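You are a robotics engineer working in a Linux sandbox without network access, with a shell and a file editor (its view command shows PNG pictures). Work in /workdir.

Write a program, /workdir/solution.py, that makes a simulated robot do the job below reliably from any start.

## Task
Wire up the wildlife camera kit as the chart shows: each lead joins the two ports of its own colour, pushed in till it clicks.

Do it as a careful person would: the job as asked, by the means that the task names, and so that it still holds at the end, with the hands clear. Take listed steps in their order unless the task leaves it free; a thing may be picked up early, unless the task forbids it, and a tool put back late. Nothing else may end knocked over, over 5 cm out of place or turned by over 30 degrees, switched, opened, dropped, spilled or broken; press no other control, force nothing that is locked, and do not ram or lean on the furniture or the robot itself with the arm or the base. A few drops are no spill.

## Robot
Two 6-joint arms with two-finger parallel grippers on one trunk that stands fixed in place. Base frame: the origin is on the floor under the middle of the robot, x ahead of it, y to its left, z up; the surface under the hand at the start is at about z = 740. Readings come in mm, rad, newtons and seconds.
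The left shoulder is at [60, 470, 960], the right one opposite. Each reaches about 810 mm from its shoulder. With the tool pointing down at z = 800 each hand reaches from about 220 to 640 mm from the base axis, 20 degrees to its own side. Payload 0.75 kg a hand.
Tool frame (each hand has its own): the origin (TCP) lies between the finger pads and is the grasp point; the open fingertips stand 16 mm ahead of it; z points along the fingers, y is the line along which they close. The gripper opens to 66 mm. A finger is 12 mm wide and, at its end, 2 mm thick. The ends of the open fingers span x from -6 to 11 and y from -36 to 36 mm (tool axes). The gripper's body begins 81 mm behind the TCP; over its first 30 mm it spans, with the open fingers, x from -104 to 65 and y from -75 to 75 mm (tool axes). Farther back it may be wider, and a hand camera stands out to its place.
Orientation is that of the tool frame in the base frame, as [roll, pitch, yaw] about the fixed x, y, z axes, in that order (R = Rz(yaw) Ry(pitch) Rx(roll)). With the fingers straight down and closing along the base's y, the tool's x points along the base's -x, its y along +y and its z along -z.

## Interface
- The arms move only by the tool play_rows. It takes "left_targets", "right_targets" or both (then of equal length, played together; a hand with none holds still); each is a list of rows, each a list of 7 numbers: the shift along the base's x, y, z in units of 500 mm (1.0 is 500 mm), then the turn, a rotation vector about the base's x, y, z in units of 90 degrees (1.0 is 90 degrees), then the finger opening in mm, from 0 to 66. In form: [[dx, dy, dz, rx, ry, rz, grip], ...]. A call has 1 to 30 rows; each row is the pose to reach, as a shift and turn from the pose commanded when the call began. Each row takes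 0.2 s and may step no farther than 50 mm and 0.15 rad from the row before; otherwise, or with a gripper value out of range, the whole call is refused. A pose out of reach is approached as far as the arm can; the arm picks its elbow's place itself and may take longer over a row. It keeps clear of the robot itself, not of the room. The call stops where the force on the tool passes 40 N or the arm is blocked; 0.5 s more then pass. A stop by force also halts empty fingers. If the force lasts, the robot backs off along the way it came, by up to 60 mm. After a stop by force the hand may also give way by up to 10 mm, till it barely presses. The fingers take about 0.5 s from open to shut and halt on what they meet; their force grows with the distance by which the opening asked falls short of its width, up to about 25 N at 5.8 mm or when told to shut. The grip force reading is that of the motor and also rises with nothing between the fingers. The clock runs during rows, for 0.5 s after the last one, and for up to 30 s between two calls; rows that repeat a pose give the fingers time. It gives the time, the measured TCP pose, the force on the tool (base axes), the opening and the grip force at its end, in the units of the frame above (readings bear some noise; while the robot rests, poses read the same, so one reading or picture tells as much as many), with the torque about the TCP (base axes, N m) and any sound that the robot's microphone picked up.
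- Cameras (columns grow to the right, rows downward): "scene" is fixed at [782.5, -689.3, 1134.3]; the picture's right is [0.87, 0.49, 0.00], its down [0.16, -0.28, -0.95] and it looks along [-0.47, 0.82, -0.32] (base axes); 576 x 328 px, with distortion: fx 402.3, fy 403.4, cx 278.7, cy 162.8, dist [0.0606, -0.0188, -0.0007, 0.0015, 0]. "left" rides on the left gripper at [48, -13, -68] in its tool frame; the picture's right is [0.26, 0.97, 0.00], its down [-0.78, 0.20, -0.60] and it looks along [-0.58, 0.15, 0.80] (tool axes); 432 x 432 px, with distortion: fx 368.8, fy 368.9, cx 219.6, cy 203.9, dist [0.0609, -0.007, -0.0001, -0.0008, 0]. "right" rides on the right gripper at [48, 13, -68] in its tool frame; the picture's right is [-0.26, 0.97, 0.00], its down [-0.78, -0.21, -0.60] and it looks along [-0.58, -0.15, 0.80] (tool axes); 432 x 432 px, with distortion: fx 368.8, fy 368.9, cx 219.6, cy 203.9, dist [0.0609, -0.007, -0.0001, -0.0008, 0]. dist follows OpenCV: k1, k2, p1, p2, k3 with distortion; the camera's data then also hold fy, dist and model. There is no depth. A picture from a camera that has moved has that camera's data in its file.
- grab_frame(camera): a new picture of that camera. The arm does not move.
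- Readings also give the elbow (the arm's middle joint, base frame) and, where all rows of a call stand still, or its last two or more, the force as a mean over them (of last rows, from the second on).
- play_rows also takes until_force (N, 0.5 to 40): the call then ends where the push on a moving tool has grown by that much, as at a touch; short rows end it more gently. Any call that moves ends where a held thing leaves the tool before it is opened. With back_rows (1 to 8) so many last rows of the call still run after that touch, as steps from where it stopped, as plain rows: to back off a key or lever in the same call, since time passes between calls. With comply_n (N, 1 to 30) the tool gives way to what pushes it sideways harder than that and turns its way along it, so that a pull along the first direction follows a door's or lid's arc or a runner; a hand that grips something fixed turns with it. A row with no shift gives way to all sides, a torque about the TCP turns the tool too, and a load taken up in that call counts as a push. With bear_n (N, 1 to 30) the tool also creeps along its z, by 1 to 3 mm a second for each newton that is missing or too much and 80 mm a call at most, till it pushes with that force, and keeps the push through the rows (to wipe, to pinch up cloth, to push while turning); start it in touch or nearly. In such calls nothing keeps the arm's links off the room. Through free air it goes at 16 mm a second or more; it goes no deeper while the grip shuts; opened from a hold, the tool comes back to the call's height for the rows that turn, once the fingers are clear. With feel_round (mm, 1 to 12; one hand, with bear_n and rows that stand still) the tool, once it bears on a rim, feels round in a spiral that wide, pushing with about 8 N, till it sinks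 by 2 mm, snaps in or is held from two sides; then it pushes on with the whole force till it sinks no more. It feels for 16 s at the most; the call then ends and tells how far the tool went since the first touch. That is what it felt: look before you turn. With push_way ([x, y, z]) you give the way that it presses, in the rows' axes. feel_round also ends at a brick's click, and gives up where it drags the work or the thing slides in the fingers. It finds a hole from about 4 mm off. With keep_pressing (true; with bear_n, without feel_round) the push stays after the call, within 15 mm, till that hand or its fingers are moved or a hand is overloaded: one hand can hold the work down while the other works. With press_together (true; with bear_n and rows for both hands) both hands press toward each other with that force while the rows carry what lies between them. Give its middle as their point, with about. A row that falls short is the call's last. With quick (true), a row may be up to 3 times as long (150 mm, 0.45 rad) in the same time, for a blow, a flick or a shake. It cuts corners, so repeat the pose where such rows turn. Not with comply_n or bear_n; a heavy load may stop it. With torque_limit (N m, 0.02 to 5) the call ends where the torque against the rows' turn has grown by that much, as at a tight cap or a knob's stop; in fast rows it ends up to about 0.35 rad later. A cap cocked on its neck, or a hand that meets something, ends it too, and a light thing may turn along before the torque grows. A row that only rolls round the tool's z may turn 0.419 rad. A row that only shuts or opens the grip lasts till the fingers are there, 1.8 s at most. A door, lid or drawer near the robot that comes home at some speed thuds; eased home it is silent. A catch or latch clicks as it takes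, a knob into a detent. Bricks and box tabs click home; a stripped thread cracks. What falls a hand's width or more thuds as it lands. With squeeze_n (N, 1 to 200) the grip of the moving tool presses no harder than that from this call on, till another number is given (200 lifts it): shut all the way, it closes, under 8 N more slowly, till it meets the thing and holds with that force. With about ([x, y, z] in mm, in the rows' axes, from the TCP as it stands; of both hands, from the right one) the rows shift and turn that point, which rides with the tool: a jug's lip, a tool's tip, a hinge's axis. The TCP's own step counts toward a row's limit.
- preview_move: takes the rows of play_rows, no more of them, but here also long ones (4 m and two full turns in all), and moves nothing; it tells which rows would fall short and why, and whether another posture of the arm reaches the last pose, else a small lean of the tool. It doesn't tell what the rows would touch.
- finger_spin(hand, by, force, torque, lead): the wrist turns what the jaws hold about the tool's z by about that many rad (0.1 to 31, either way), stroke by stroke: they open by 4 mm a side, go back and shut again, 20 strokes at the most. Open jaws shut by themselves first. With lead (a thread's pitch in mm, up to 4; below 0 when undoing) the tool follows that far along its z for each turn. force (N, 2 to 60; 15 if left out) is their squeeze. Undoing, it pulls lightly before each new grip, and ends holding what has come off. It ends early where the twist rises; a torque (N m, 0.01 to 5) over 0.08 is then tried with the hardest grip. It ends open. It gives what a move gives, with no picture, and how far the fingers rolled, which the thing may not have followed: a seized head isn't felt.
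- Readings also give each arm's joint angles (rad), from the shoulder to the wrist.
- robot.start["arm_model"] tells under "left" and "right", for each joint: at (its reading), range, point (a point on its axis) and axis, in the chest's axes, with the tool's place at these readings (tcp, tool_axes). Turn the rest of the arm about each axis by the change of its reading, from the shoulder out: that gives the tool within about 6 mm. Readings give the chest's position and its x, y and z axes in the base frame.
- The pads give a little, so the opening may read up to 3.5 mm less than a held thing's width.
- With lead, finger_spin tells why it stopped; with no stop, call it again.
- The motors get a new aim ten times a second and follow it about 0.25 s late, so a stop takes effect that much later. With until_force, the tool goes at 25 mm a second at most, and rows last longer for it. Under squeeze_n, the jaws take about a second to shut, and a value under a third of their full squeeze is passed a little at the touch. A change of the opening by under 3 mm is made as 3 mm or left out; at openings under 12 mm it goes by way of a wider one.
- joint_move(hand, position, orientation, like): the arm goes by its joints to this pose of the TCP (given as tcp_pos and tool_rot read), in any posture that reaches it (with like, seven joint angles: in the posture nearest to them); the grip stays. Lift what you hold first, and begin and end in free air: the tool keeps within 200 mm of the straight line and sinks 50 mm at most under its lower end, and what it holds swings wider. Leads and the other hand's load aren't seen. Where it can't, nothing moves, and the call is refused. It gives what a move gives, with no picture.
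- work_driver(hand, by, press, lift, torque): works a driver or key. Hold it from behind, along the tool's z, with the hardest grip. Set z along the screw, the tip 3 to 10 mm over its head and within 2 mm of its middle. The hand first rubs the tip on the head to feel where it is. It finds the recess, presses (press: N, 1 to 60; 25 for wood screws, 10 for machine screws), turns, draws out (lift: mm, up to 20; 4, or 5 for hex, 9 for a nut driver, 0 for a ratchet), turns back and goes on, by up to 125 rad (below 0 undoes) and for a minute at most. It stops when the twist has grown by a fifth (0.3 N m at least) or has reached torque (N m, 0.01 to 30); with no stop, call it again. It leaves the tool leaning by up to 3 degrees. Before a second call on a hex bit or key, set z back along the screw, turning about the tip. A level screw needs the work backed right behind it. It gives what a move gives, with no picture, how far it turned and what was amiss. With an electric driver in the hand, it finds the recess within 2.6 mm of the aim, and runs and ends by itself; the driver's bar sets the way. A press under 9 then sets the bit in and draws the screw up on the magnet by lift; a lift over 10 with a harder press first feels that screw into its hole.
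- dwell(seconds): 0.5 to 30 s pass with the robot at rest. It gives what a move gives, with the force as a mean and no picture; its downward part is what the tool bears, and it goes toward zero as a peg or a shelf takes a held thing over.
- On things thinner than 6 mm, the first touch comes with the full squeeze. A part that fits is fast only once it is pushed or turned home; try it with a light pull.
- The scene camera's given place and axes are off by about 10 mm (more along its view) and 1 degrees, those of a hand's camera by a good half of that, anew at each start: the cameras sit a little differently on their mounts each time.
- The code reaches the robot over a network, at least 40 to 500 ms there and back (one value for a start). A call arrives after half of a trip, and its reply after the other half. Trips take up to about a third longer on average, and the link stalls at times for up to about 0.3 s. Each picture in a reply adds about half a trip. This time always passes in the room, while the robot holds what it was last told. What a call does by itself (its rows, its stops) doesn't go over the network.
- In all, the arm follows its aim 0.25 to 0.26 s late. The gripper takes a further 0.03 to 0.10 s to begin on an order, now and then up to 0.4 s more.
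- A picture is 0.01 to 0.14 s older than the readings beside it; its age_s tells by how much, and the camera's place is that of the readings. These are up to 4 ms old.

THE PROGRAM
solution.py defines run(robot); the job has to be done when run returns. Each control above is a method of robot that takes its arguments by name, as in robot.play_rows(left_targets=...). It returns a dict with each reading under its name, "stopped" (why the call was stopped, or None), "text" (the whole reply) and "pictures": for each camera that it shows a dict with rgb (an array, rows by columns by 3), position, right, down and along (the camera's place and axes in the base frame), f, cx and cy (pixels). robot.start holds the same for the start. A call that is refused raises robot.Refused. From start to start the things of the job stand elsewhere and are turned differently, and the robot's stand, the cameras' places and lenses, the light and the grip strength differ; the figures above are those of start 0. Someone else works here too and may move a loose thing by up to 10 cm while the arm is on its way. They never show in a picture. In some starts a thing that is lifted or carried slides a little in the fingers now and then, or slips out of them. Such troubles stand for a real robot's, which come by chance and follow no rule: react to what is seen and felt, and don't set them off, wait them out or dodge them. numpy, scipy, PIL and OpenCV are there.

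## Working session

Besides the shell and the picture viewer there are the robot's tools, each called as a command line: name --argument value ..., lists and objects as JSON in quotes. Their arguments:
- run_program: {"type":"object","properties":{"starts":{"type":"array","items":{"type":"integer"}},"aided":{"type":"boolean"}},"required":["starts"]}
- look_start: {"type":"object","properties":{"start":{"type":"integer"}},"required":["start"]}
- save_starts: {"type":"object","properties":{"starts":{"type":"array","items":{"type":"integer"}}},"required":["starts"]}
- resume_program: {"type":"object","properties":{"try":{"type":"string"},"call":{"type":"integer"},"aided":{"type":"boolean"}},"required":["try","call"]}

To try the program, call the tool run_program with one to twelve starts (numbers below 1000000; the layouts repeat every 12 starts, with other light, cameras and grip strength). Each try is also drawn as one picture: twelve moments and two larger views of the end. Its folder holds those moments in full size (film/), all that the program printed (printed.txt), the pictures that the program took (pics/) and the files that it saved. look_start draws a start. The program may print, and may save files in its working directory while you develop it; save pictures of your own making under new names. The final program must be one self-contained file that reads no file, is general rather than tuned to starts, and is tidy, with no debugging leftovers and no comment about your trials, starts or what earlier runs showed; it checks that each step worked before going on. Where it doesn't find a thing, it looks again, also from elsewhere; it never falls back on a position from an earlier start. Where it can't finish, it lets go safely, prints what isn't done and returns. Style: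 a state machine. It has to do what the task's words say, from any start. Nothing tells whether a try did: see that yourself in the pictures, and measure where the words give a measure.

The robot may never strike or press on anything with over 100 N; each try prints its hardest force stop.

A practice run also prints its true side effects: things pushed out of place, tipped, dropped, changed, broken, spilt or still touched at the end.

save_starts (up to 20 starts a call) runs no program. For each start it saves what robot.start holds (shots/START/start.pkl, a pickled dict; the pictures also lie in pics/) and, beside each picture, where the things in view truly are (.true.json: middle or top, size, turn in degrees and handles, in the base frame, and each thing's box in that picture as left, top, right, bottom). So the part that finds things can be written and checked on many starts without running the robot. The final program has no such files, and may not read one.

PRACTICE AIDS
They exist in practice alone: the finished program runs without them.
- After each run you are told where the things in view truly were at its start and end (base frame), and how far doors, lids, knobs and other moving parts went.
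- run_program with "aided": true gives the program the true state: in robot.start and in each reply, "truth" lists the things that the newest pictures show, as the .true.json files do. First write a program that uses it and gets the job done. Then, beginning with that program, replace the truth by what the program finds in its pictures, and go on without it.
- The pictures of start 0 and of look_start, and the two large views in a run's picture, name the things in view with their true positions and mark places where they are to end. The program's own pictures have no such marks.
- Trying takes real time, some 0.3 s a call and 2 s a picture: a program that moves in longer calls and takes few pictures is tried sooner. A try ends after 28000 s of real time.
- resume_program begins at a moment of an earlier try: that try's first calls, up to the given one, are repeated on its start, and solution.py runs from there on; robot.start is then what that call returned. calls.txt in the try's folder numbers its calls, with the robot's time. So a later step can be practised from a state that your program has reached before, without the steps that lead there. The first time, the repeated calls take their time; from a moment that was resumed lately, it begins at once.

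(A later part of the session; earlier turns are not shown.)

```bash
cd /workdir && sed -n 331,640p src/60_job.py
```

```text
        self.tries[colour] += 1
        self.port = self.mouth = None
        self.room = Room(self.site)
        for port in self.site.ports_of(colour):
            if port.plug and not port.clicked:
                self.plan = self.planner.regrip(port)
                if not self.plan:
                    raise Setback(f"no hand can get at the {colour} plug in its port")
                return self.regrip
        return self.examine

    def examine(self):
        """Finds the loose ends of the lead at work and decides what to do with which."""
        self.search()
        ports = self.open_ports(self.colour)
        plugs = sorted(self.plugs[self.colour], key=lambda plug: -self.site.frame.local(plug.p)[1])
        bodies = [plug(grid(range(-14, 15, 2), (-5, 0, 5), [0])) for plug in itertools.chain(*self.plugs.values())]
        self.planner.clutter = np.concatenate([*self.cables.values(), *bodies])
        steps = []
        for k, plug in enumerate(plugs):
            own = ports[k:k + 1] if len(plugs) == 2 else ports
            # The end goes first that leaves less slack, which might push the other one about.
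            slack = max(0, SPAN[self.colour] - distance(own[0].p, plugs[-1 - k].p)) if len(plugs) == 2 else 0
            steps += [(cost + slack / 120, state, plan) for cost, state, plan in self.steps_for(plug, own)[:1]]
        if not steps:
            self.plan = self.tow_blindly(ports)
            return self.tow
        # A plug that has to be towed goes first, as long as the lead lies loose.
        towing = [step for step in steps if step[1] == self.tow and self.used[self.colour, "tow"] < 2]
        _, state, self.plan = min(towing or steps, key=lambda step: step[0])
        self.used[self.colour, state.__name__] += 1
        return state

    def steps_for(self, plug, ports):
        """What can be done with a plug, as (cost, state, plan); what was tried before costs more."""
        planner, steps = self.planner, []
        for state, base, weight, make_plan in (
                (self.take_up, 0.0, 1.0, lambda: cheapest(planner.pick(plug, port) for port in ports)),
                (self.shift, 3.0, 0.6, lambda: planner.shift(plug, ports)),
                (self.tow, 4.5, 0.6, lambda: planner.tow(plug, ports, self.cables[self.colour]))):
            base += 2.5 * self.used[self.colour, state.__name__]
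            plan = all(base < step[0] for step in steps) and make_plan()
            if plan:
                steps.append((base + weight * plan.cost, state, plan))
        return sorted(steps, key=lambda step: step[0])

    def tow_blindly(self, ports):
        """A plan to tow the far stretch of a cable whose plug is out of sight or out of reach."""
        for spot in self.table_spots(ports[0].p):
            self.scan(spot)
        cable = self.cables[self.colour]
        for end in cable[np.argsort(-distance(cable, ports[0].p))][:600:100]:
            plug = pointing(end, 2 * end - cable[distance(cable, end) < 25].mean(0))
            plan = self.planner.tow(plug, ports, cable, sure=False)
            if plan:
                return plan
        raise Setback(f"no hand can get at the {self.colour} lead")

    def search(self):
        """Looks for the loose plugs of the lead at work, first where they are likely to be."""
        self.lose_track()
        ports, hints = self.site.ports_of(self.colour), list(self.hints[self.colour])
        for port in ports:
            if port.plug:
                reach = SPAN[self.colour] - 60
                hints = [port.p + (hint - port.p) * min(1, reach / distance(hint, port.p)) for hint in hints]
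        for spot in hints + self.table_spots((hints + [ports[0].p])[0]):
            self.scan(spot)
            if len(self.plugs[self.colour]) == len(self.open_ports(self.colour)):
                break

    def take_up(self):
        self.port = self.plan.goal
        self.lift()
        return self.carry

    def carry(self):
        """Brings the plug before its port and measures both."""
        view = self.check_hold()
        self.entry = self.planner.entry(self.hand, self.port, self.held)
        if not self.entry:
            raise Setback(f"held like this, the {self.colour} plug cannot reach its port")
        self.mouth, before = self.site.pose_of(self.port), self.held
        for stand in self.stands(view):
            self.carry_to(stand)
            self.hand.settle(stand, 2.5)
            seen = self.sight_port(self.check_hold(), 2.0)
            if np.linalg.norm(before.way_to(self.held) * [1, 1, 1, 50, 50, 50]) > 5:
                return self.carry
            if seen:
                return self.enter
        raise Setback(f"the {self.colour} port is not in sight")

    def enter(self):
        """Creeps up to the hole and tries till the pin is in it."""
        hand, axis = self.hand, self.mouth.R[:, 0]
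        for aim in AIMS:
            hand.go(self.tool_at(-7, *aim))
            hand.settle(self.tool_at(-4.5, *aim), 1.2)
            self.sight_port(hand.look(), 0.8)
            for depth in (-3, -1.5):
                hand.go(self.tool_at(depth, *aim))
            for depth in (1, 3.5):
                hand.go(self.tool_at(depth, *aim), free=False)
            for force in (1, 2.5, 4, 6, 8):
                if self.tip[0] > SURELY_IN or distance(self.tip[1:], aim) > 3.5:
                    break
                hand.press(self.tool_at(self.tip[0] + 2, *aim), self.mouth.p, force * axis)
            self.check_width()
            if self.tip[0] > SURELY_IN:
                self.mouth = self.mouth.stepped([0, *self.tip[1:]])
                return self.push
            hand.go(self.tool_at(-6, *self.tip[1:]), free=False)
            if aim in AIMS[1::3]:
                for stand in self.stands(self.check_hold())[:1]:
                    hand.settle(stand, 2.5)
                    self.sight_port(self.check_hold(), 1.5)
        raise Setback(f"the {self.colour} pin does not find its hole")

    def push(self):
        """Pushes along the pin till it clicks: rocking where it jams, and harder where it is tight."""
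        hand, pin, force, stalls = self.hand, PIN[self.colour], 2.0, 0
        rock, rocks = np.zeros(2), list(ROCKS)
        self.room, hand.clicked = Room(self.site, self.port), False
        while not hand.clicked and stalls < 4 and self.tip[0] < pin + 4:
            depth, across, up = self.tip
            self.port.plug = entering(self.colour, min(depth, pin), self.entry.roll)
            goal = self.tool_at(depth + (4 if force < 6 else 2), across / 2, up / 2, rock)
            if pin - 3 > depth > holding_depth(self.colour) and self.room.margin_at(hand, goal, 0) < LEAST_MARGIN:
                break
            if self.port.bottomed and depth > pin - 2.5 and force > 20:
                hand.clicked = True  # it has stayed home, so it cannot click again
                break
            stopped = hand.press(goal, self.mouth.p, force * self.mouth.R[:, 0])
            self.check_width()
            if self.tip[0] - depth > 1.0:
                continue
            if force > 6 and rocks and depth < holding_depth(self.colour):
                rock = rocks.pop(0)
                force += 0.5
            elif stopped or force >= MOST_PUSH or np.linalg.norm(hand.force) > 37:
                rock, stalls = ROCKS[stalls] / 2, stalls + 1
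            else:
                force = min(force + 2.5, MOST_PUSH)
        return self.release

    def release(self):
        port, hand = self.port, self.hand
        hand.relax()
        depth = self.tip[0]
        port.clicked = hand.clicked and depth > PIN[self.colour] - 4
        port.bottomed |= port.clicked or depth > PIN[self.colour] - 1.5
        port.plug = entering(self.colour, PIN[self.colour] if port.clicked else depth, self.entry.roll)
        self.planner = Planner(self.site, self.hands)
        if port.clicked:
            self.used.clear()
        self.let_go()
        return self.choose

    def regrip(self):
        """Takes a new hold of a plug that is part way in."""
        self.port = port = self.plan.goal
        self.room = Room(self.site, port)
        try:
            self.grasp(self.sight_plugged)
        except Setback:
            self.doubted = [port]
            raise
        # The plug is in line with its port, so the port's axis is where the hand has the plug.
        mouth = self.site.pose_of(port)
        plug = mouth.inverse() @ self.hand.pose @ self.held
        self.mouth, self.entry = mouth.stepped([0, *plug.p[1:]]), Entry(roll_of(plug), 0.0, 0.0)
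        return self.push

    def shift(self):
        """Puts a plug down in a place from which it can be taken to its port."""
        self.lift()
        self.set_down(self.plan.goal)
        return self.leave

    def tow(self):
        """Pinches the cable behind a plug that cannot be grasped, and draws it to a better place."""
        hand, piece, grip, goal = self.plan[:4]
        self.travel(hand, hover_pose(piece @ grip), PINCH_OPENING)
        for height in (HOVER, 20):
            hand.settle(hover_pose(piece @ grip, height), 2)
            piece = track_cable(hand.look(), self.colour, piece)
            if piece is None or self.room.margin_at(hand, piece @ grip, PINCH_OPENING) < 0:
                raise Setback(f"the {self.colour} cable is not where it was seen")
        self.touch_down(piece @ grip)
        hand.grip(0)
        hand.go(hand.chain.within_reach(hover_pose(hand.pose, 20)))
        if not 1.2 < hand.width < 5:
            raise Setback(f"the fingers did not get the {self.colour} cable alone")
        self.room = Room(self.site, tether=self.plan.tether)
        hand.follow(self.room.route(hand, hand.chain.within_reach((goal @ grip).moved(25 * UP + 15 * goal.R[:, 0]))))
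        hand.go((goal @ grip).moved(5 * UP), free=False)
        return self.leave

    def leave(self):
        """Lets go of a lead that has been moved."""
        self.lose_track([self.plan.goal.p])
        self.used[self.colour, "take_up"] = 0
        self.let_go()
        return self.choose

    def touch_down(self, tool):
        """Lowers the open fingers in small steps till their tips rest on the table."""
        hand = self.hand
        hand.go(tool.moved(12 * UP))
        for height in range(5, -10, -2):
            hand.go(tool.moved(height * UP), free=height > 3)
            if hand.pose.p[2] - tool.p[2] - height > 2:
                break
        hand.press(hand.pose.moved(-1.2 * UP), hand.pose.p, np.zeros(3))

    # ---- states: troubles and the end

    def recover(self):
        """Lets go of whatever the hand has, in its port or on the table."""
        hand = self.hand
        if self.held is not None and 11 < hand.width < 19:
            if self.mouth and self.tip[0] > SURELY_IN and np.linalg.norm(self.tip[1:]) < 5:
                return self.release
            if self.mouth and np.linalg.norm(self.tip) < 12:
                hand.go(self.tool_at(-8, *self.tip[1:]), free=False)
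            self.lay_down()
        return self.free_hand

    def lay_down(self):
        """Puts the plug in the hand down where it can be taken anew."""
        plug = self.hand.pose @ self.held
        if plug.p[2] > LYING_Z + 12:
            _, place = self.planner.put_down(self.hand, self.held.inverse(), plug, self.site.ports_of(self.colour)
                                             if self.port is None else [self.port])
            self.set_down(place or self.room.clearing(pointing(plug.p, plug([1, 0, 0])).at_height(LYING_Z)))

    def free_hand(self):
        """Opens the fingers, gets clear, and notes what has to be looked at again."""
        hand = self.hand
        self.lose_track([hand.pose.p] if hand.opening == 0 else [])
        if self.port and self.port.plug and self.port not in self.doubted:
            self.doubted.append(self.port)
        if hand.opening == 0 or hand.pose.p[2] < CARRY_Z - 15:
            self.let_go()
        return self.choose

    def inspect(self):
        """Looks whether the plugs are in their ports, and how deep."""
        self.room, sound = Room(self.site), True
        while self.doubted:
            port = self.doubted.pop()
            if port.plug:
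                self.colour, self.port = port.colour, port
                self.inspect_port(port)
                sound &= port.clicked
        if sound and self.inspections:
            self.inspections = math.inf
        self.planner = Planner(self.site, self.hands)
        return self.choose

    def inspect_port(self, port):
        """A plug counts as drawn out only if none of several views shows it home."""
        mouth, pin, depths = self.site.pose_of(port), PIN[port.colour], []
        for swing in (0.5, -0.5, 0.0):
            view = self.look_at(mouth([-15, 0, 0]), 190, [(self.site.yaw + s, tilt) for tilt in (-0.1, 0.15, 0.4)
                                                          for s in (swing, 0, -swing)])
            if view and any(distance(middle, port.p) < 12 for middle in find_rings(view, port.colour)):
                port.plug, port.clicked, port.bottomed = None, False, False
                self.lose_track([port.p])
                return
            seen = view and self.sight_plugged(view, mouth @ port.plug, pin)
            if seen:
                plug = mouth.inverse() @ seen
                depths.append((plug([BODY[0] + pin, 0, 0])[0], roll_of(plug)))
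                if max(depths)[0] > pin - 3:
                    break
        if depths:
            depth, roll = max(depths)
            port.clicked &= depth > pin - 4.5
            port.plug = entering(port.colour, pin if port.clicked else depth, roll)

    def park(self):
        """Opens the hand at work if it is still shut, and takes it to its rest."""
        if self.hand and self.hand.opening == 0:
            self.hand.grip(GRASP_OPENING)
        self.use(None)
        return self.report

    def report(self):
        for colour in COLOURS:
            if not (self.site and self.site.complete and all(p.clicked for p in self.site.ports_of(colour))):
                print(f"Not done: the {colour} lead is not plugged in at both ends.")
        return None


def run(robot):
    Job(robot).work()
```

```bash
cd /workdir && cat src/20_vision.py; cat dev/full.py dev/wrap.py build.py
```

```text
# ------------------------------------------------------------------------------------ vision

HUES = {"yellow": (49, 9), "red": (2, 11), "blue": (219, 11), "green": (130, 26)}
LEAST_SATURATION = {"yellow": 0.48, "red": 0.55, "blue": 0.47, "green": 0.33}
SHEEN = 0.6  # pixels along the rim of a plug in which gloss hides its colour
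CIRCLE = np.array([(0, math.cos(k * math.tau / 48), math.sin(k * math.tau / 48)) for k in range(48)])

# Points of a model's outline, their outward normals in the picture, and the edges found there.
Edges = namedtuple("Edges", "points normals pixels")
Fit = namedtuple("Fit", "pose edges share rms spread")


def sample(image, pixels):
    pixels = np.asarray(pixels, np.float32)
    if not pixels.size:
        return np.zeros(pixels.shape[:-1])
    rows = pixels.reshape(-1, pixels.shape[-2], 2)
    values = cv2.remap(image, rows, None, cv2.INTER_LINEAR, borderMode=cv2.BORDER_REPLICATE)
    return values.reshape(pixels.shape[:-1])


class View:
    """An undistorted, white-balanced picture with the pose of its camera."""

    def __init__(self, picture):
        axes = squared_up(np.column_stack([picture[k] for k in ("right", "down", "along")]))
        self.pose = Pose(picture["position"], axes)
        self.focal = np.array([picture["f"], picture.get("fy", picture["f"])], float)
        self.centre = np.array([picture["cx"], picture["cy"]], float)
        lens = np.vstack([np.column_stack([np.diag(self.focal), self.centre]), UP])
        distortion = np.array(picture.get("dist", np.zeros(5)), float)
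        rgb = cv2.undistort(np.ascontiguousarray(picture["rgb"][..., :3]), lens, distortion)
        rgb = cv2.GaussianBlur(rgb.astype(np.float32), (0, 0), 0.8)
        top = rgb.max(2)
        grey = (top > 60) & (top < 240) & (top - rgb.min(2) < 0.3 * top)
        cast = np.median(rgb[grey], 0) if grey.sum() > 2000 else np.ones(3)
        self.rgb = (rgb * (cast.mean() / cast) ** 0.8).astype(np.float32)
        self.hsv = cv2.cvtColor(self.rgb / 255, cv2.COLOR_RGB2HSV)
        self.size = np.array(rgb.shape[1::-1])
        self.bloom = 0.25  # pixels by which a coloured patch looks too wide

    def project(self, points):
        local = self.pose.local(points)
        return local[..., :2] / np.maximum(local[..., 2:], 1e-3) * self.focal + self.centre

    def scale(self, points):
        """Pixels per mm at these points."""
        return self.focal[0] / np.maximum(self.pose.local(points)[..., 2], 1e-3)

    def at_height(self, pixels, z):
        """Where the rays through these pixels meet a level plane."""
        flat = (np.asarray(pixels, float) - self.centre) / self.focal
        rays = np.concatenate([flat, np.ones_like(flat[..., :1])], -1) @ self.pose.R.T
        return self.pose.p + rays * (z - self.pose.p[2]) / np.minimum(rays[..., 2:], -1e-3)

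    def shows(self, pixels, margin=4):
        return ((pixels > margin) & (pixels < self.size - 1 - margin)).all(-1)

    def shadow(self, points):
        """The part of the picture that a convex thing with these corners covers."""
        mask = np.zeros(self.size[::-1], np.float32)
        pixels = np.clip(self.project(points), -4000, 4000).astype(np.int32)
        return cv2.fillConvexPoly(mask, cv2.convexHull(pixels), 1)

    def mask(self, colour):
        hue, width = HUES[colour]
        h, s, v = cv2.split(self.hsv)
        near = np.abs((h - hue + 180) % 360 - 180) < width
        mask = (near & (s > LEAST_SATURATION[colour]) & (s * v > 0.09)).astype(np.float32)
        return cv2.morphologyEx(mask, cv2.MORPH_CLOSE, np.ones((3, 3), np.uint8))

    def strength(self, colour):
        """How much of the colour each pixel holds."""
        r, g, b = cv2.split(self.rgb)
        if colour == "yellow":
            amount = np.minimum(r, g) - b - np.maximum(2 * np.abs(0.9 * r - g) - 0.3 * r, 0)
        else:
            own, *others = {"red": (r, g, b), "green": (g, r, b), "blue": (b, r, g)}[colour]
            amount = own - np.maximum(*others)
        return np.maximum(amount, 0)

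    def misfit(self, points, edges):
        """Pixels by which points lie outside their edges, and the gradient of that by each point."""
        local = self.pose.local(points)
        lateral = edges.normals * self.focal / local[:, 2:]
        axial = -(lateral * local[:, :2]).sum(1) / local[:, 2]
        error = ((self.project(points) - edges.pixels) * edges.normals).sum(1) + self.bloom
        return error, np.column_stack([lateral, axial]) @ self.pose.R.T


def outward_normals(view, pose, points, tangents, outward):
    pixels = view.project(pose(points))
    along = view.project(pose(points + 0.1 * tangents)) - pixels
    normals = unit(along[:, ::-1] * [1, -1])
    away = view.project(pose(points + 0.1 * outward)) - pixels
    return normals * np.sign((normals * away).sum(1))[:, None]


def ring_outline(view, pose):
    points = RING_RADIUS * CIRCLE
    return points, outward_normals(view, pose, points, np.cross([1, 0, 0], CIRCLE), CIRCLE)


def plug_outline(view, pose):
    """The silhouette of a plug's body, without the part that its boot and cable may cover."""
    eye = pose.local(view.pose.p)
    corners = grid(*[(-1, 1)] * 3) * (BODY - BODY_ROUNDING)
    pixels = view.project(pose(corners))
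    hull = cv2.convexHull(pixels.astype(np.float32), returnPoints=False).ravel()
    starts, ends = corners[hull], corners[np.roll(hull, -1)]
    sides = unit(np.cross(starts - eye, ends - eye))
    sides *= np.sign((sides * starts).sum(1))[:, None]
    rows = list(zip(starts, unit(sides + np.roll(sides, 1, 0))))
    for a, b, side, length in zip(starts, ends, sides, distance(pixels[hull], pixels[np.roll(hull, -1)])):
        count = int(np.clip(length / 4, 1, 12))
        rows += [(a + (k + 0.5) / count * (b - a), side) for k in range(count)]
    cores, outward = np.array(rows).transpose(1, 0, 2)
    points = cores + (BODY_ROUNDING - SHEEN / view.scale(pose.p)) * outward
    sights = unit(points - eye)
    tail = grid(np.arange(-16, -45, -3), [0], [0])
    free = np.linalg.norm(np.cross(tail - eye, sights[:, None]), axis=2).min(1) > 5.2
    return points[free], outward_normals(view, pose, points, np.cross(sights, outward), outward)[free]


def finger_outline(opening):
    """The outline function of the two fingertips as a hand's own camera sees them."""
    half = opening / 2
    lines = (([-1.3, half, 16], [-0.36, 0.1, -1], 30, [-1, -0.3, 0]),
             ([-1.3, half, 16], [1, 0, 0], 9, [0, -0.5, 1]),
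             ([8.6, half + 2, 16], [0.2, 0.43, -1], 16, [1, 0.3, 0]))
    one = np.array([(np.add(start, np.multiply(t, way)), way, outward)
                    for start, way, length, outward in lines for t in np.linspace(1, length, 8)])
    points, tangents, outward = np.concatenate([one, one * [1, -1, 1]]).transpose(1, 0, 2)
    return lambda view, pose: (points, outward_normals(view, pose, points, tangents, outward))


def trace_edges(image, pixels, normals, reach):
    """Along each normal, the place where the image falls off, and whether there is one."""
    steps = np.arange(-reach - 3, reach + 3.01, 0.5)
    profile = sample(image, pixels[:, None] + steps[:, None] * normals[:, None])
    inner, outer, middles = profile[:, :-12], profile[:, 12:], steps[6:-6]
    fall = (profile[:, 4:-8] - profile[:, 8:-4]) * (1 - 0.4 * (middles / reach) ** 2)
    fall *= (outer < 0.5 * inner) & (inner > 14)
    best = fall.argmax(1)
    window = np.take_along_axis(profile, best[:, None] + np.arange(13), 1)
    high, low = window[:, :3].mean(1, keepdims=True), window[:, -3:].mean(1, keepdims=True)
    filled = np.clip((window[:, 1:-1] - low) / np.maximum(high - low, 1), 0, 1).sum(1)
    return pixels + (middles[best] - 2.75 + 0.5 * filled)[:, None] * normals, fall.max(1) > 6


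def align(view, edges, guess, sigmas, state, tolerance):
    """Refines the step from a guessed pose that lays the points on their edges."""
    prior = np.diag(np.asarray(sigmas, float) ** -2)
    for width in tolerance * np.array([2, 2, 1, 1, 1, 1]):
        pose = guess.stepped(state[:3], state[3:])
        points = pose(edges.points)
        error, gradient = view.misfit(points, edges)
        slope = np.hstack([gradient @ guess.R, np.cross(points - pose.p, gradient) @ guess.R])
        weighted = slope.T / (0.6 * (1 + (error / width) ** 2)) ** 2
        information = weighted @ slope + prior
        state = state - np.linalg.solve(information, weighted @ error + prior @ state)
    return state, error, np.sqrt(np.diag(np.linalg.inv(information)))


def fit_outline(view, image, outline, guess, sigmas, reaches=(10, 6, 3, 3), hidden=None, start=None):
    """The pose near a guess (sigmas along its own axes) at which an outline fits the image."""
    state = np.zeros(6) if start is None else Pose().way_to(guess.inverse() @ start)
    for reach in reaches:
        pose = guess.stepped(state[:3], state[3:])
        points, normals = outline(view, pose)
        pixels = view.project(pose(points))
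        visible = view.shows(pixels)
        if hidden is not None and len(points):
            visible &= sample(hidden, pixels) < 0.5
        if visible.sum() < 6:
            return None
        found, good = trace_edges(image, pixels, normals, reach)
        good &= visible & view.shows(found)
        if good.sum() < 6:
            return None
        edges = Edges(points[good], normals[good], found[good])
        state, error, spread = align(view, edges, guess, sigmas, state, max(0.7, reach / 3))
    close = np.abs(error) < 1.3
    if close.sum() < 6:
        return None
    return Fit(guess.stepped(state[:3], state[3:]), Edges(*(part[close] for part in edges)),
               close.sum() / visible.sum(), math.sqrt(np.mean(error[close] ** 2)), spread)


def best_shift(view, image, outline, guess, shifts, gap, hidden=None):
    """The most contrast across an outline at any of these shifts, and the guess so shifted."""
    points, normals = outline(view, guess)
    pixels = view.project(guess(shifts[:, None] + points))
    contrast = sample(image, pixels - gap * normals) - sample(image, pixels + gap * normals)
    visible = view.shows(pixels, 6) & (True if hidden is None else sample(hidden, pixels) < 0.5)
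    contrast = (contrast * visible).mean(1)
    return contrast.max(), guess.stepped(shifts[contrast.argmax()])


def find_rings(view, colour):
    """The middles of all whole port rings of one colour."""
    mask, strength, middles = view.mask(colour).astype(np.uint8), view.strength(colour), []
    for contour in cv2.findContours(mask, cv2.RETR_EXTERNAL, cv2.CHAIN_APPROX_NONE)[0]:
        if len(contour) < 24 or not view.shows(contour[:, 0], 2).all():
            continue
        centre, sizes, _ = cv2.fitEllipse(contour)
        minor, major = sorted(size + 1 for size in sizes)
        area = cv2.contourArea(contour) + 0.55 * len(contour)
        middle = view.at_height(centre, PORT_Z)
        if (minor < 0.3 * major or abs(area / (math.pi * minor * major / 4) - 1) > 0.08
                or not 0.75 < major / 2 / view.scale(middle) / RING_RADIUS < 1.3):
            continue
        around = grid(*[np.linspace(-1, 1, 7)] * 2) * minor
        hole, ring = (sample(strength, centre + share * around) for share in (0.08, 0.28))
        if hole.min() < 0.8 * np.median(ring):
            middles.append(middle)
    return middles


def ridges(view, mask):
    """The middles of the patches and stripes in a mask, taken to lie on the table, and their radii."""
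    depth = cv2.distanceTransform(mask.astype(np.uint8), cv2.DIST_L2, 5)
    rows, columns = np.nonzero((depth >= cv2.dilate(depth, np.ones((5, 5))) - 0.2) & (depth > 1))
    spots = view.at_height(np.column_stack([columns, rows]), LYING_Z)
    scales = view.scale(spots)
    sharp = scales > 0.6
    return spots[sharp], (depth[rows, columns] / scales)[sharp]


def find_plugs(view, colour, plausible):
    """Fits of the plugs of one colour that lie at plausible places on the table, the best first."""
    mask, strength, tried, fits = view.mask(colour), view.strength(colour), [], []
    spots, radii = ridges(view, mask)
    for k in np.argsort(-radii):
        spot, scale = spots[k], view.scale(spots[k])
        if not 4.6 < radii[k] < 14 or any(distance(spot, t) < 12 for t in tried) or not plausible(spot):
            continue
        tried.append(spot)
        shifts = grid(np.arange(-15, 16, 2.5), (-2, 0, 2), [0])
        contrast, guess = max((best_shift(view, mask, plug_outline, Pose(spot, level(yaw)), shifts, 1.8 * scale)
                               for yaw in np.radians(np.arange(0, 360, 12))), key=lambda pair: pair[0])
        if contrast < 0.4:
            continue
        tail = grid(np.arange(20, 36, 3), [0], [-1])
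        ahead, behind = (sample(cv2.dilate(mask, np.ones((3, 3))), view.project(guess(tail * [s, 1, 1]))).mean()
                         for s in (1, -1))
        if ahead > behind:
            guess = guess.stepped([0, 0, 0], [0, 0, math.pi])
        fit = fit_outline(view, strength, plug_outline, guess, [8, 8, 2, 0.05, 0.06, 0.15],
                          (max(3, 4 * scale), max(3, 2 * scale), 3))
        if (fit and fit.share > 0.6 and abs(ahead - behind) > 0.3 and abs(fit.pose.p[2] - LYING_Z - 2) < 10
                and view.shows(view.project(fit.pose(grid((-13, 13), [0], [0])))).all()):
            fits.append(fit)
    fits.sort(key=lambda fit: -fit.share)
    return [fit for k, fit in enumerate(fits)
            if all(distance(fit.pose.p, better.pose.p) > 13 for better in fits[:k])]


def find_cable(view, colour, plugs):
    """Points that have a lead's colour but are not on these plugs, taken to lie on the table."""
    mask = view.mask(colour)
    for plug in plugs:
        mask *= 1 - view.shadow(plug(grid(*[(-1, 1)] * 3) * (BODY + 2)))
    points = view.at_height(2 * np.argwhere(mask[::2, ::2])[:, ::-1], CABLE_Z)
    return points[view.scale(points) > 0.6]


def follow_cable(points, plug):
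    """Frames along the cable behind a plug, x toward it, each with the length of lead up to it."""
    here, length = plug.stepped([-22, 0, 0]).at_height(CABLE_Z), 22.0
    while length < 260:
        x, y, _ = here.local(points).T
        step, bend = np.hypot(x, y), np.abs(np.arctan2(y, -x))
        ahead = (step > 10) & (step < 28) & (bend < 1.0)
        if not ahead.any():
            return
        spot = points[ahead][np.argmin((step / 12 + 2 * bend)[ahead])]
        for _ in range(2):
            spot = points[distance(points, spot) < 4.5].mean(0)
        here, length = pointing(spot, here.p), length + max(5, distance(spot, here.p))
        yield here, length


def track_cable(view, colour, guess):
    """The frame of a stretch of cable near a guess, or None."""
    mask, lines = view.mask(colour), grid((0, -5, 5), np.arange(-9, 10, 1.5), [0])[:, [1, 0, 2]]
    frames = [guess.stepped([0, y, 0], [0, 0, yaw])
              for y, yaw in grid(np.arange(-12, 12.1, 0.5), np.arange(-4, 5) / 10)]
    filled = sample(mask, np.array([view.project(frame(lines)) for frame in frames]))
    middle, *flanks = filled.reshape(len(frames), 3, -1).mean(2).T
    contrast = middle - np.maximum(*flanks)
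    if contrast.max() < 0.6:
        return None
    best = frames[contrast.argmax()]
    steps = [best.way_to(frame) for frame, value in zip(frames, contrast)
             if value > contrast.max() - 0.1 and distance(frame.p, best.p) < 5]
    return best.moved(*np.mean(steps, 0).reshape(2, 3))


def track_plug(view, colour, guess, hidden, *searches):
    """The fit of a plug near a guess, or None.

    Each search holds the shifts and turns to try and the sigmas of the guess. A later, looser
    one counts only if it fits clearly better.
    """
    mask, strength, scale, best = view.mask(colour), view.strength(colour), view.scale(guess.p), None
    for shifts, turns, sigmas in searches:
        if best and best.share > 0.85:
            break
        _, start = max((best_shift(view, mask, plug_outline, guess.stepped([0, 0, 0], rotation), shifts,
                                   1.5 * scale, hidden) for rotation in turns), key=lambda pair: pair[0])
        fit = fit_outline(view, strength, plug_outline, guess, sigmas,
                          (max(3, 2.5 * scale), max(3, 1.5 * scale), 3, 3), hidden, start)
        if fit and len(fit.edges.points) >= 10 and fit.share > (best.share + 0.12 if best else 0.55):
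            best = fit
    return best


def track_ring(view, colour, guess, sigma, hidden):
    """The pose of a partly hidden port near a guess, or None."""
    shifts = grid([0], *[np.linspace(-3, 3, 13) * sigma] * 2)
    _, start = best_shift(view, view.mask(colour), ring_outline, guess, shifts, 4, hidden)
    fit = fit_outline(view, view.strength(colour), ring_outline, guess, [sigma] * 3 + [0.001, 0.01, 0.01],
                      (8, 5, 3, 3), hidden, start)
    return Pose(fit.pose.p, guess.R) if fit and fit.share > 0.6 and len(fit.edges.points) >= 10 else None


def finger_shadows(view, opening):
    """What each finger hides in a view of its own hand, the one nearer to the camera first."""
    half = opening / 2
    finger = np.concatenate([grid((-2, 9), (half - 0.3, half + 2), [16.5]),
                             grid((-24, 20), (half + 5, half + 27), [-45])])
    near = math.copysign(1, view.hand.mount.p[1])
    return [view.shadow(view.tool(finger * [1, sign, 1])) for sign in (near, -near)]


def ring_shadow(view, port):
    """Where the ring of a port lies in a view: there a plug has no outline."""
    rim = port((RING_RADIUS + 1.5) * CIRCLE)
    return view.shadow(rim) * (view.pose.local(rim)[:, 2].min() > 20)


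def plug_points(colour):
    """The corners of a plug's body and the tip of its pin."""
    return np.concatenate([grid(*[(-1, 1)] * 3) * BODY, grid([BODY[0] + PIN[colour]], (-2, 2), (-2, 2))])


# ---- full job with logging
import os
STATES = 'find_row calibrate overview choose examine shift leave take_up carry enter push release regrip tow recover free_hand inspect park report'.split()
JOB = [None]
LIMITS = dict(setbacks=9, sim=1300, cpu=900, stop=None)
class Watchdog(Exception): pass
COUNT = [0]
def n(): return JOB[0].robot.n
def on_state(name):
    def before(job):
        log(f'[{job.robot.n} {job.robot.t:.0f}s] {name}', job.colour or '', job.hand.side if job.hand else '')
        if name in ('choose', 'carry', 'enter', 'recover', 'inspect', 'tow', 'regrip', 'take_up', 'shift'):
            job.next_state = name; job.call = job.robot.n; freeze(job, f'job_{job.robot.n}_{name}.pkl')
        COUNT[0] += name == 'recover'
        if name == 'choose' and (COUNT[0] >= LIMITS['setbacks'] or job.robot.t > LIMITS['sim'] or time.process_time() > LIMITS['cpu']) or name == LIMITS['stop']:
            raise Watchdog
    return before
def after_state(job, r):
    pass
for name in STATES: hook(Job, name, None, on_state(name))
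hook(Job, 'calibrate', lambda j, r: report(j))
hook(Job, 'overview', lambda j, r: log('   plugs', {c: [hs(p) for p in v] for c, v in j.plugs.items()}, j.order))
def pick_info(j, r):
    if r.__name__ in ('take_up', 'regrip', 'shift', 'tow'):
        k = j.plan; g = k.grip; R = g.R
        tilt = math.degrees(math.asin(R[0, 2])); roll = math.degrees(math.atan2(R[1, 2], -R[2, 2]))
        log('   plan', r.__name__, j.colour, k.hand.side, hs(k.handle), 't%.0f r%.0f %s a%.0f' % (tilt, roll, 'rev' if R[0, 0] > 0 else '', g(PAD)[0]), '->', k.goal.p, 'h%.0f' % math.degrees(k.goal.heading) if isinstance(k.goal, Pose) else '', 'cost %.1f' % k.cost, '| plugs', [hs(p) for p in j.plugs[j.colour]])
hook(Job, 'choose', pick_info); hook(Job, 'examine', pick_info)
hook(Job, 'scan', lambda j, r, aim: log(f'   {n()} scan', np.array(aim), j.hand.side, {c[0]: len(v) for c, v in j.plugs.items()}))
hook(Job, 'grasp', lambda j, r, *a: log(f'   {n()} grasped', ps(j.held), 'w', j.hand.width, 'wanted', ps(j.plan.grip.inverse())))
hook(Job, 'check_hold', lambda j, r: log(f'   {n()} hold', ps(j.held), 'w', j.hand.width))
hook(Job, 'sight_port', lambda j, r, v, s: log(f'   {n()} sight', r, j.site.pose_of(j.port).local(j.mouth.p), 'tip', j.tip))
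hook(Job, 'inspect_port', lambda j, r, p: log(f'   {n()} inspected', p.colour, ps(p.plug), p.clicked))
_cable = track_cable
def track_cable(view, colour, guess):
    r = _cable(view, colour, guess); log(f'     {n()} cable', ps(r and guess.inverse() @ r)); return r
hook(Job, 'touch_down', lambda j, r, t: log(f'   {n()} touched', t.local(j.hand.pose.p), 'F', j.hand.force))
hook(Job, 'release', lambda j, r: log(f'   {n()} released', ps(j.port.plug), j.port.clicked))
hook(Job, 'carry', lambda j, r: log('   entry', np.degrees(j.entry[:2]), '%.1f' % j.entry.cost))
def moved(h, r, *a, **k):
    j = JOB[0]
    if j.held is not None and getattr(j, 'mouth', None) is not None and j.port is not None and np.linalg.norm(j.tip) < 45:
        log(f'     {n()} tip', j.tip, 'F', h.force @ j.mouth.R, 'w', h.width, ('ff %.0f' % np.linalg.norm(a[2])) if len(a) == 3 else '')
hook(Hand, 'go', moved); hook(Hand, 'press', moved)
_track = track_plug
def track_plug(view, colour, guess, *a):
    fit = _track(view, colour, guess, *a)
    log(f'     {n()} track', 'None' if fit is None else f'{ps(guess.inverse() @ fit.pose)} sh {fit.share:.2f} n {len(fit.edges.points)} rms {fit.rms:.2f}')
    return fit
_print = print
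def print(*a, **k):
    _print(*a, **k); log('>>', *a)
def experiment(robot):
    if os.path.exists('/workdir/dev/RESUME'):
        job = thaw(open('/workdir/dev/RESUME').read().strip(), robot); robot.n = job.call; JOB[0] = job
        first = getattr(job, job.next_state)
        def resume():
            del job.find_row; return first
        job.find_row = resume
    else:
        job = JOB[0] = Job(robot)
    try: job.work()
    except Watchdog: print('watchdog')
    job.next_state = 'choose'; job.call = robot.n; freeze(job, 'job.pkl')
# ---- development wrapper
import pickle, time, traceback, sys
np.set_printoptions(suppress=True, precision=1, linewidth=200)
LOG = []
def log(*a):
    LOG.append(' '.join(str(x) for x in a))
class Recorder:
    def __init__(s, robot):
        s.r = robot; s.start = robot.start; s.Refused = robot.Refused; s.rec = [('start', {}, dict(robot.start))]; s.truth = robot.start.get('truth'); s.n = 0; s.t = 0
    def __getattr__(s, name):
        f = getattr(s.r, name)
        def call(**kw):
            rep = f(**kw); s.n += 1; s.rec.append((name, kw, dict(rep))); s.last = rep; s.t = rep.get('time_s', s.t)
            if rep.get('truth'): s.truth = rep['truth']
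            if name != 'preview_move':
                extra = [l for l in rep['text'].split('\n') if l and not l.startswith(('time_s', 'left_', 'right_', 'chest', 'left joints', 'right joints', 'taken', 'stops so far'))]
                if extra and name != 'grab_frame': log(f'  !![{s.n} {name}]', ' | '.join(extra)[:420])
            return rep
        return call
    def save(s): pickle.dump(s.rec, open('rec.pkl', 'wb'))
def report(job):
    site = job.site
    log('yaw %.2f' % math.degrees(site.yaw), ' '.join(f"{p.colour[0]}{p.p}x{p.sightings}" for p in sorted(site.ports, key=lambda p: -site.frame.local(p.p)[1])))
    for h in job.hands: log(h.side, 'off', h.offsets * 1e3, 'mnt', h.mount_error[:3], h.mount_error[3:] * 1e3, 'bloom %.2f' % h.bloom, 'slack', np.sqrt(np.mean([v.slack ** 2 for v in site.views if v.hand is h], 0)) * [1, 1, 1, 1e3, 1e3, 1e3])
def freeze(job, name):
    class P(pickle.Pickler):
        def persistent_id(s, o):
            if isinstance(o, Recorder): return 'robot'
            if isinstance(o, type) and globals().get(o.__name__) is o and o.__module__ == __name__: return 'cls:' + o.__name__
    with open(name, 'wb') as f: P(f).dump(job)
def thaw(name, robot=None):
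    class U(pickle.Unpickler):
        def persistent_load(s, k): return robot if k == 'robot' else globals()[k[4:]]
    return U(open(name, 'rb')).load()
View.__getstate__ = lambda s: {k: v for k, v in s.__dict__.items() if k not in ('rgb', 'hsv')}
def ps(p): return 'None' if p is None else f'{p.p}r{np.degrees(turn_of(p.R))}'
def hs(p): return 'None' if p is None else f'{p.p}h{math.degrees(p.heading):.0f}'
def hook(cls, name, after, before=None):
    f = getattr(cls, name)
    @functools.wraps(f)
    def g(s, *a, **k):
        if before: before(s, *a, **k)
        r = f(s, *a, **k)
        if after: after(s, r, *a, **k)
        return r
    setattr(cls, name, g)
def run(robot):
    robot = Recorder(robot); t = time.time()
    try: experiment(robot)
    except Exception: traceback.print_exc(file=sys.stdout, limit=-4)
    robot.save(); print('calls', robot.n, 'sim %.0f real %.0f s' % (robot.t, time.time() - t), 'cpu %.0f' % time.process_time())
    open('log.txt', 'w').write('\n'.join(LOG) + '\n')
import sys,glob
parts=sorted(glob.glob('/workdir/src/*.py'))+(['/workdir/dev/wrap.py','/workdir/dev/'+sys.argv[1]+'.py'] if len(sys.argv)>1 else [])
open('/workdir/solution.py','w').write(''.join(open(p).read() for p in parts).rstrip()+'\n')
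```

```bash
cd /workdir && cp -r src /tmp/src_v2 && cat dev/ed.py dev/c1.py dev/c4.py dev/lg.sh && cat dev/lib.py | head -40 && ls runs | tail -12
```

```text
class Ed:
    def __init__(s,name):
        import glob; s.p=(glob.glob('/workdir/src/'+name+'*') or ['/workdir/dev/'+name])[0]; s.s=open(s.p).read()
    def rep(s,a,b):
        assert s.s.count(a)==1,(s.s.count(a),a); s.s=s.s.replace(a,b); return s
    def span(s,a,z,b):
        assert s.s.count(a)==1,(s.s.count(a),a); i=s.s.index(a); j=s.s.index(z,i+1) if z else len(s.s); s.s=s.s[:i]+b+s.s[j:]; return s
    def __enter__(s): return s
    def __exit__(s,t,*a):
        if t is None: open(s.p,'w').write(s.s)
exec(open('/workdir/dev/lib.py').read())
import glob
def load(s):
    d=glob.glob(f'/workdir/runs/025_start{s}' if s in (3,7,10) else f'/workdir/runs/00[89]_start{s}')[0]
    job=thaw(d+'/job.pkl'); rec=pickle.load(open(d+'/rec.pkl','rb'))
    for h in job.hands: h.chain=Chain(rec[0][2],h.side)
    for p in job.site.ports: p.plug=None; p.clicked=False
    job.plugs={c:[] for c in COLOURS}
    for c,p,h in true_plugs(rec):
        if all(distance(p,q.p)>20 for q in job.plugs[c]): job.plugs[c].append(Pose([p[0],p[1],LYING_Z],level(h)))
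    return job, rec
exec(open('/workdir/dev/c1.py').read())
def line(a,b):
    n=int(distance(a,b)/2); u=unit(b-a); v=np.cross(u,UP)
    return np.array([a+t*(b-a)+w*v for t in np.linspace(0,1,n) for w in (-1.5,0,1.5)])*[1,1,0]+CABLE_Z*UP
def pf(k): return '-' if k is None else f'{k.hand.side[0]}{k.cost:.1f}'
for s in map(int,sys.argv[1:]):
    job,rec=load(s); site=job.site; fr=site.frame; pl=Planner(site,job.hands); t=time.time(); out=[]
    cab={c:line(*[p([-17,0,0]) for p in job.plugs[c]]) for c in COLOURS}
    for c in COLOURS:
        ports=site.ports_of(c); pl.clutter=cab[c]
        l=f' {c[0]} '+' '.join('%s%.0f/%d'%(pl.grips_for(p)[0][1].side[0],math.degrees(pl.grips_for(p)[0][2]),pl.grips_for(p)[0][3]) if pl.grips_for(p) else 'NONE' for p in ports)
        for plug,port in zip(sorted(job.plugs[c],key=lambda p:-fr.local(p.p)[1]),ports):
            k=pl.pick(plug,port); l+=f' | {plug.p[:2].round().astype(int)} '+pf(k)
            if k is None or k.cost>3.5:
                t0=time.time(); a=pl.shift(plug,[port]); t1=time.time(); b=pl.tow(plug,[port],cab[c])
                l+=f' S {pf(a)} {t1-t0:.0f}s T {pf(b)} {time.time()-t1:.0f}s'+(' L%.0f'%distance(b.handle.p,plug.p) if b else '')
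        out.append(l)
    print(s,'%.0fs'%(time.time()-t)); print('\n'.join(out))
#!/bin/bash
# lg.sh RUN FROM TO : compact log between calls
python3 - "$@" <<'PY'
import sys,re,glob
d=glob.glob('/workdir/runs/'+sys.argv[1]+'*')[0]; a,b=int(sys.argv[2]),int(sys.argv[3]); skip=sys.argv[4] if len(sys.argv)>4 else 'scan'
n=0
for l in open(d+'/log.txt'):
    m=re.match(r'\s*(?:!!)?\[?(\d+) ',l)
    if m: n=int(m.group(1))
    l=re.sub(r'\|? ?stops so far: \d+(, the hardest at \d+ N)?( \|)?','',l.rstrip())
    if re.match(r'\s*!!\[\d+ \w+\]\s*$',l) or re.search(skip,l): continue
    l=l.replace('; the commanded pose is now the measured one','').replace(' (the readings are from after the stop)','').replace('the force on the tool passed its limit','limit')
    if a<=n<=b: print(re.sub(r' +',' ',l).replace('[ ','[').replace(' ]',']').replace('. ',' ').replace('.]',']').replace(' w 13.9','')[:230])
PY
import glob
for f in sorted(glob.glob('/workdir/src/*.py'))+['/workdir/dev/wrap.py','/workdir/dev/draw.py']: exec(compile(open(f).read(),f,'exec'))
def true_plugs(rec):
    plugs={}; leads={}
    for n,kw,r in rec:
        for t in r.get('truth',[]):
            if 'plug' in t['name']: plugs[(t['name'].split()[0],tuple(np.round(t['centre'])))]=t
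            if 'lead' in t['name']: leads[t['name'].split()[0]]=t
    out=[]
    for (c,_),t in plugs.items():
        a=np.radians(t['yaw']); u=np.array([np.cos(a),np.sin(a),0])
        if u@(np.array(t['centre'])-leads[c]['centre'])<0: u=-u
        out.append((c,np.array(t['centre'])-u*(PIN[c]-10)/2,math.atan2(u[1],u[0])))
    return out
def views_of(rec,job):
    out=[]; H={h.side:h for h in job.hands}; last=rec[0][2]
    for i,(n,kw,r) in enumerate(rec):
        if 'left_tcp_pos' in r: last=r
        if n=='grab_frame':
            v=View(r['pictures'][kw['camera']]); v.hand=H[kw['camera']]; v.read_q=v.hand.chain.solve(v.pose@v.hand.read_mount.inverse(),np.array(last[kw['camera']+'_joint angles'])[JOINTS])[0]; v.hand.place(v); v.call=i; v.width=last[kw['camera']+'_width']; out.append(v)
    return out
019_start5
020_start5
021_start5
022_start5
023_start5
024_start0
024_start5
025_start10
025_start3
025_start7
026_start0
026_start2
```

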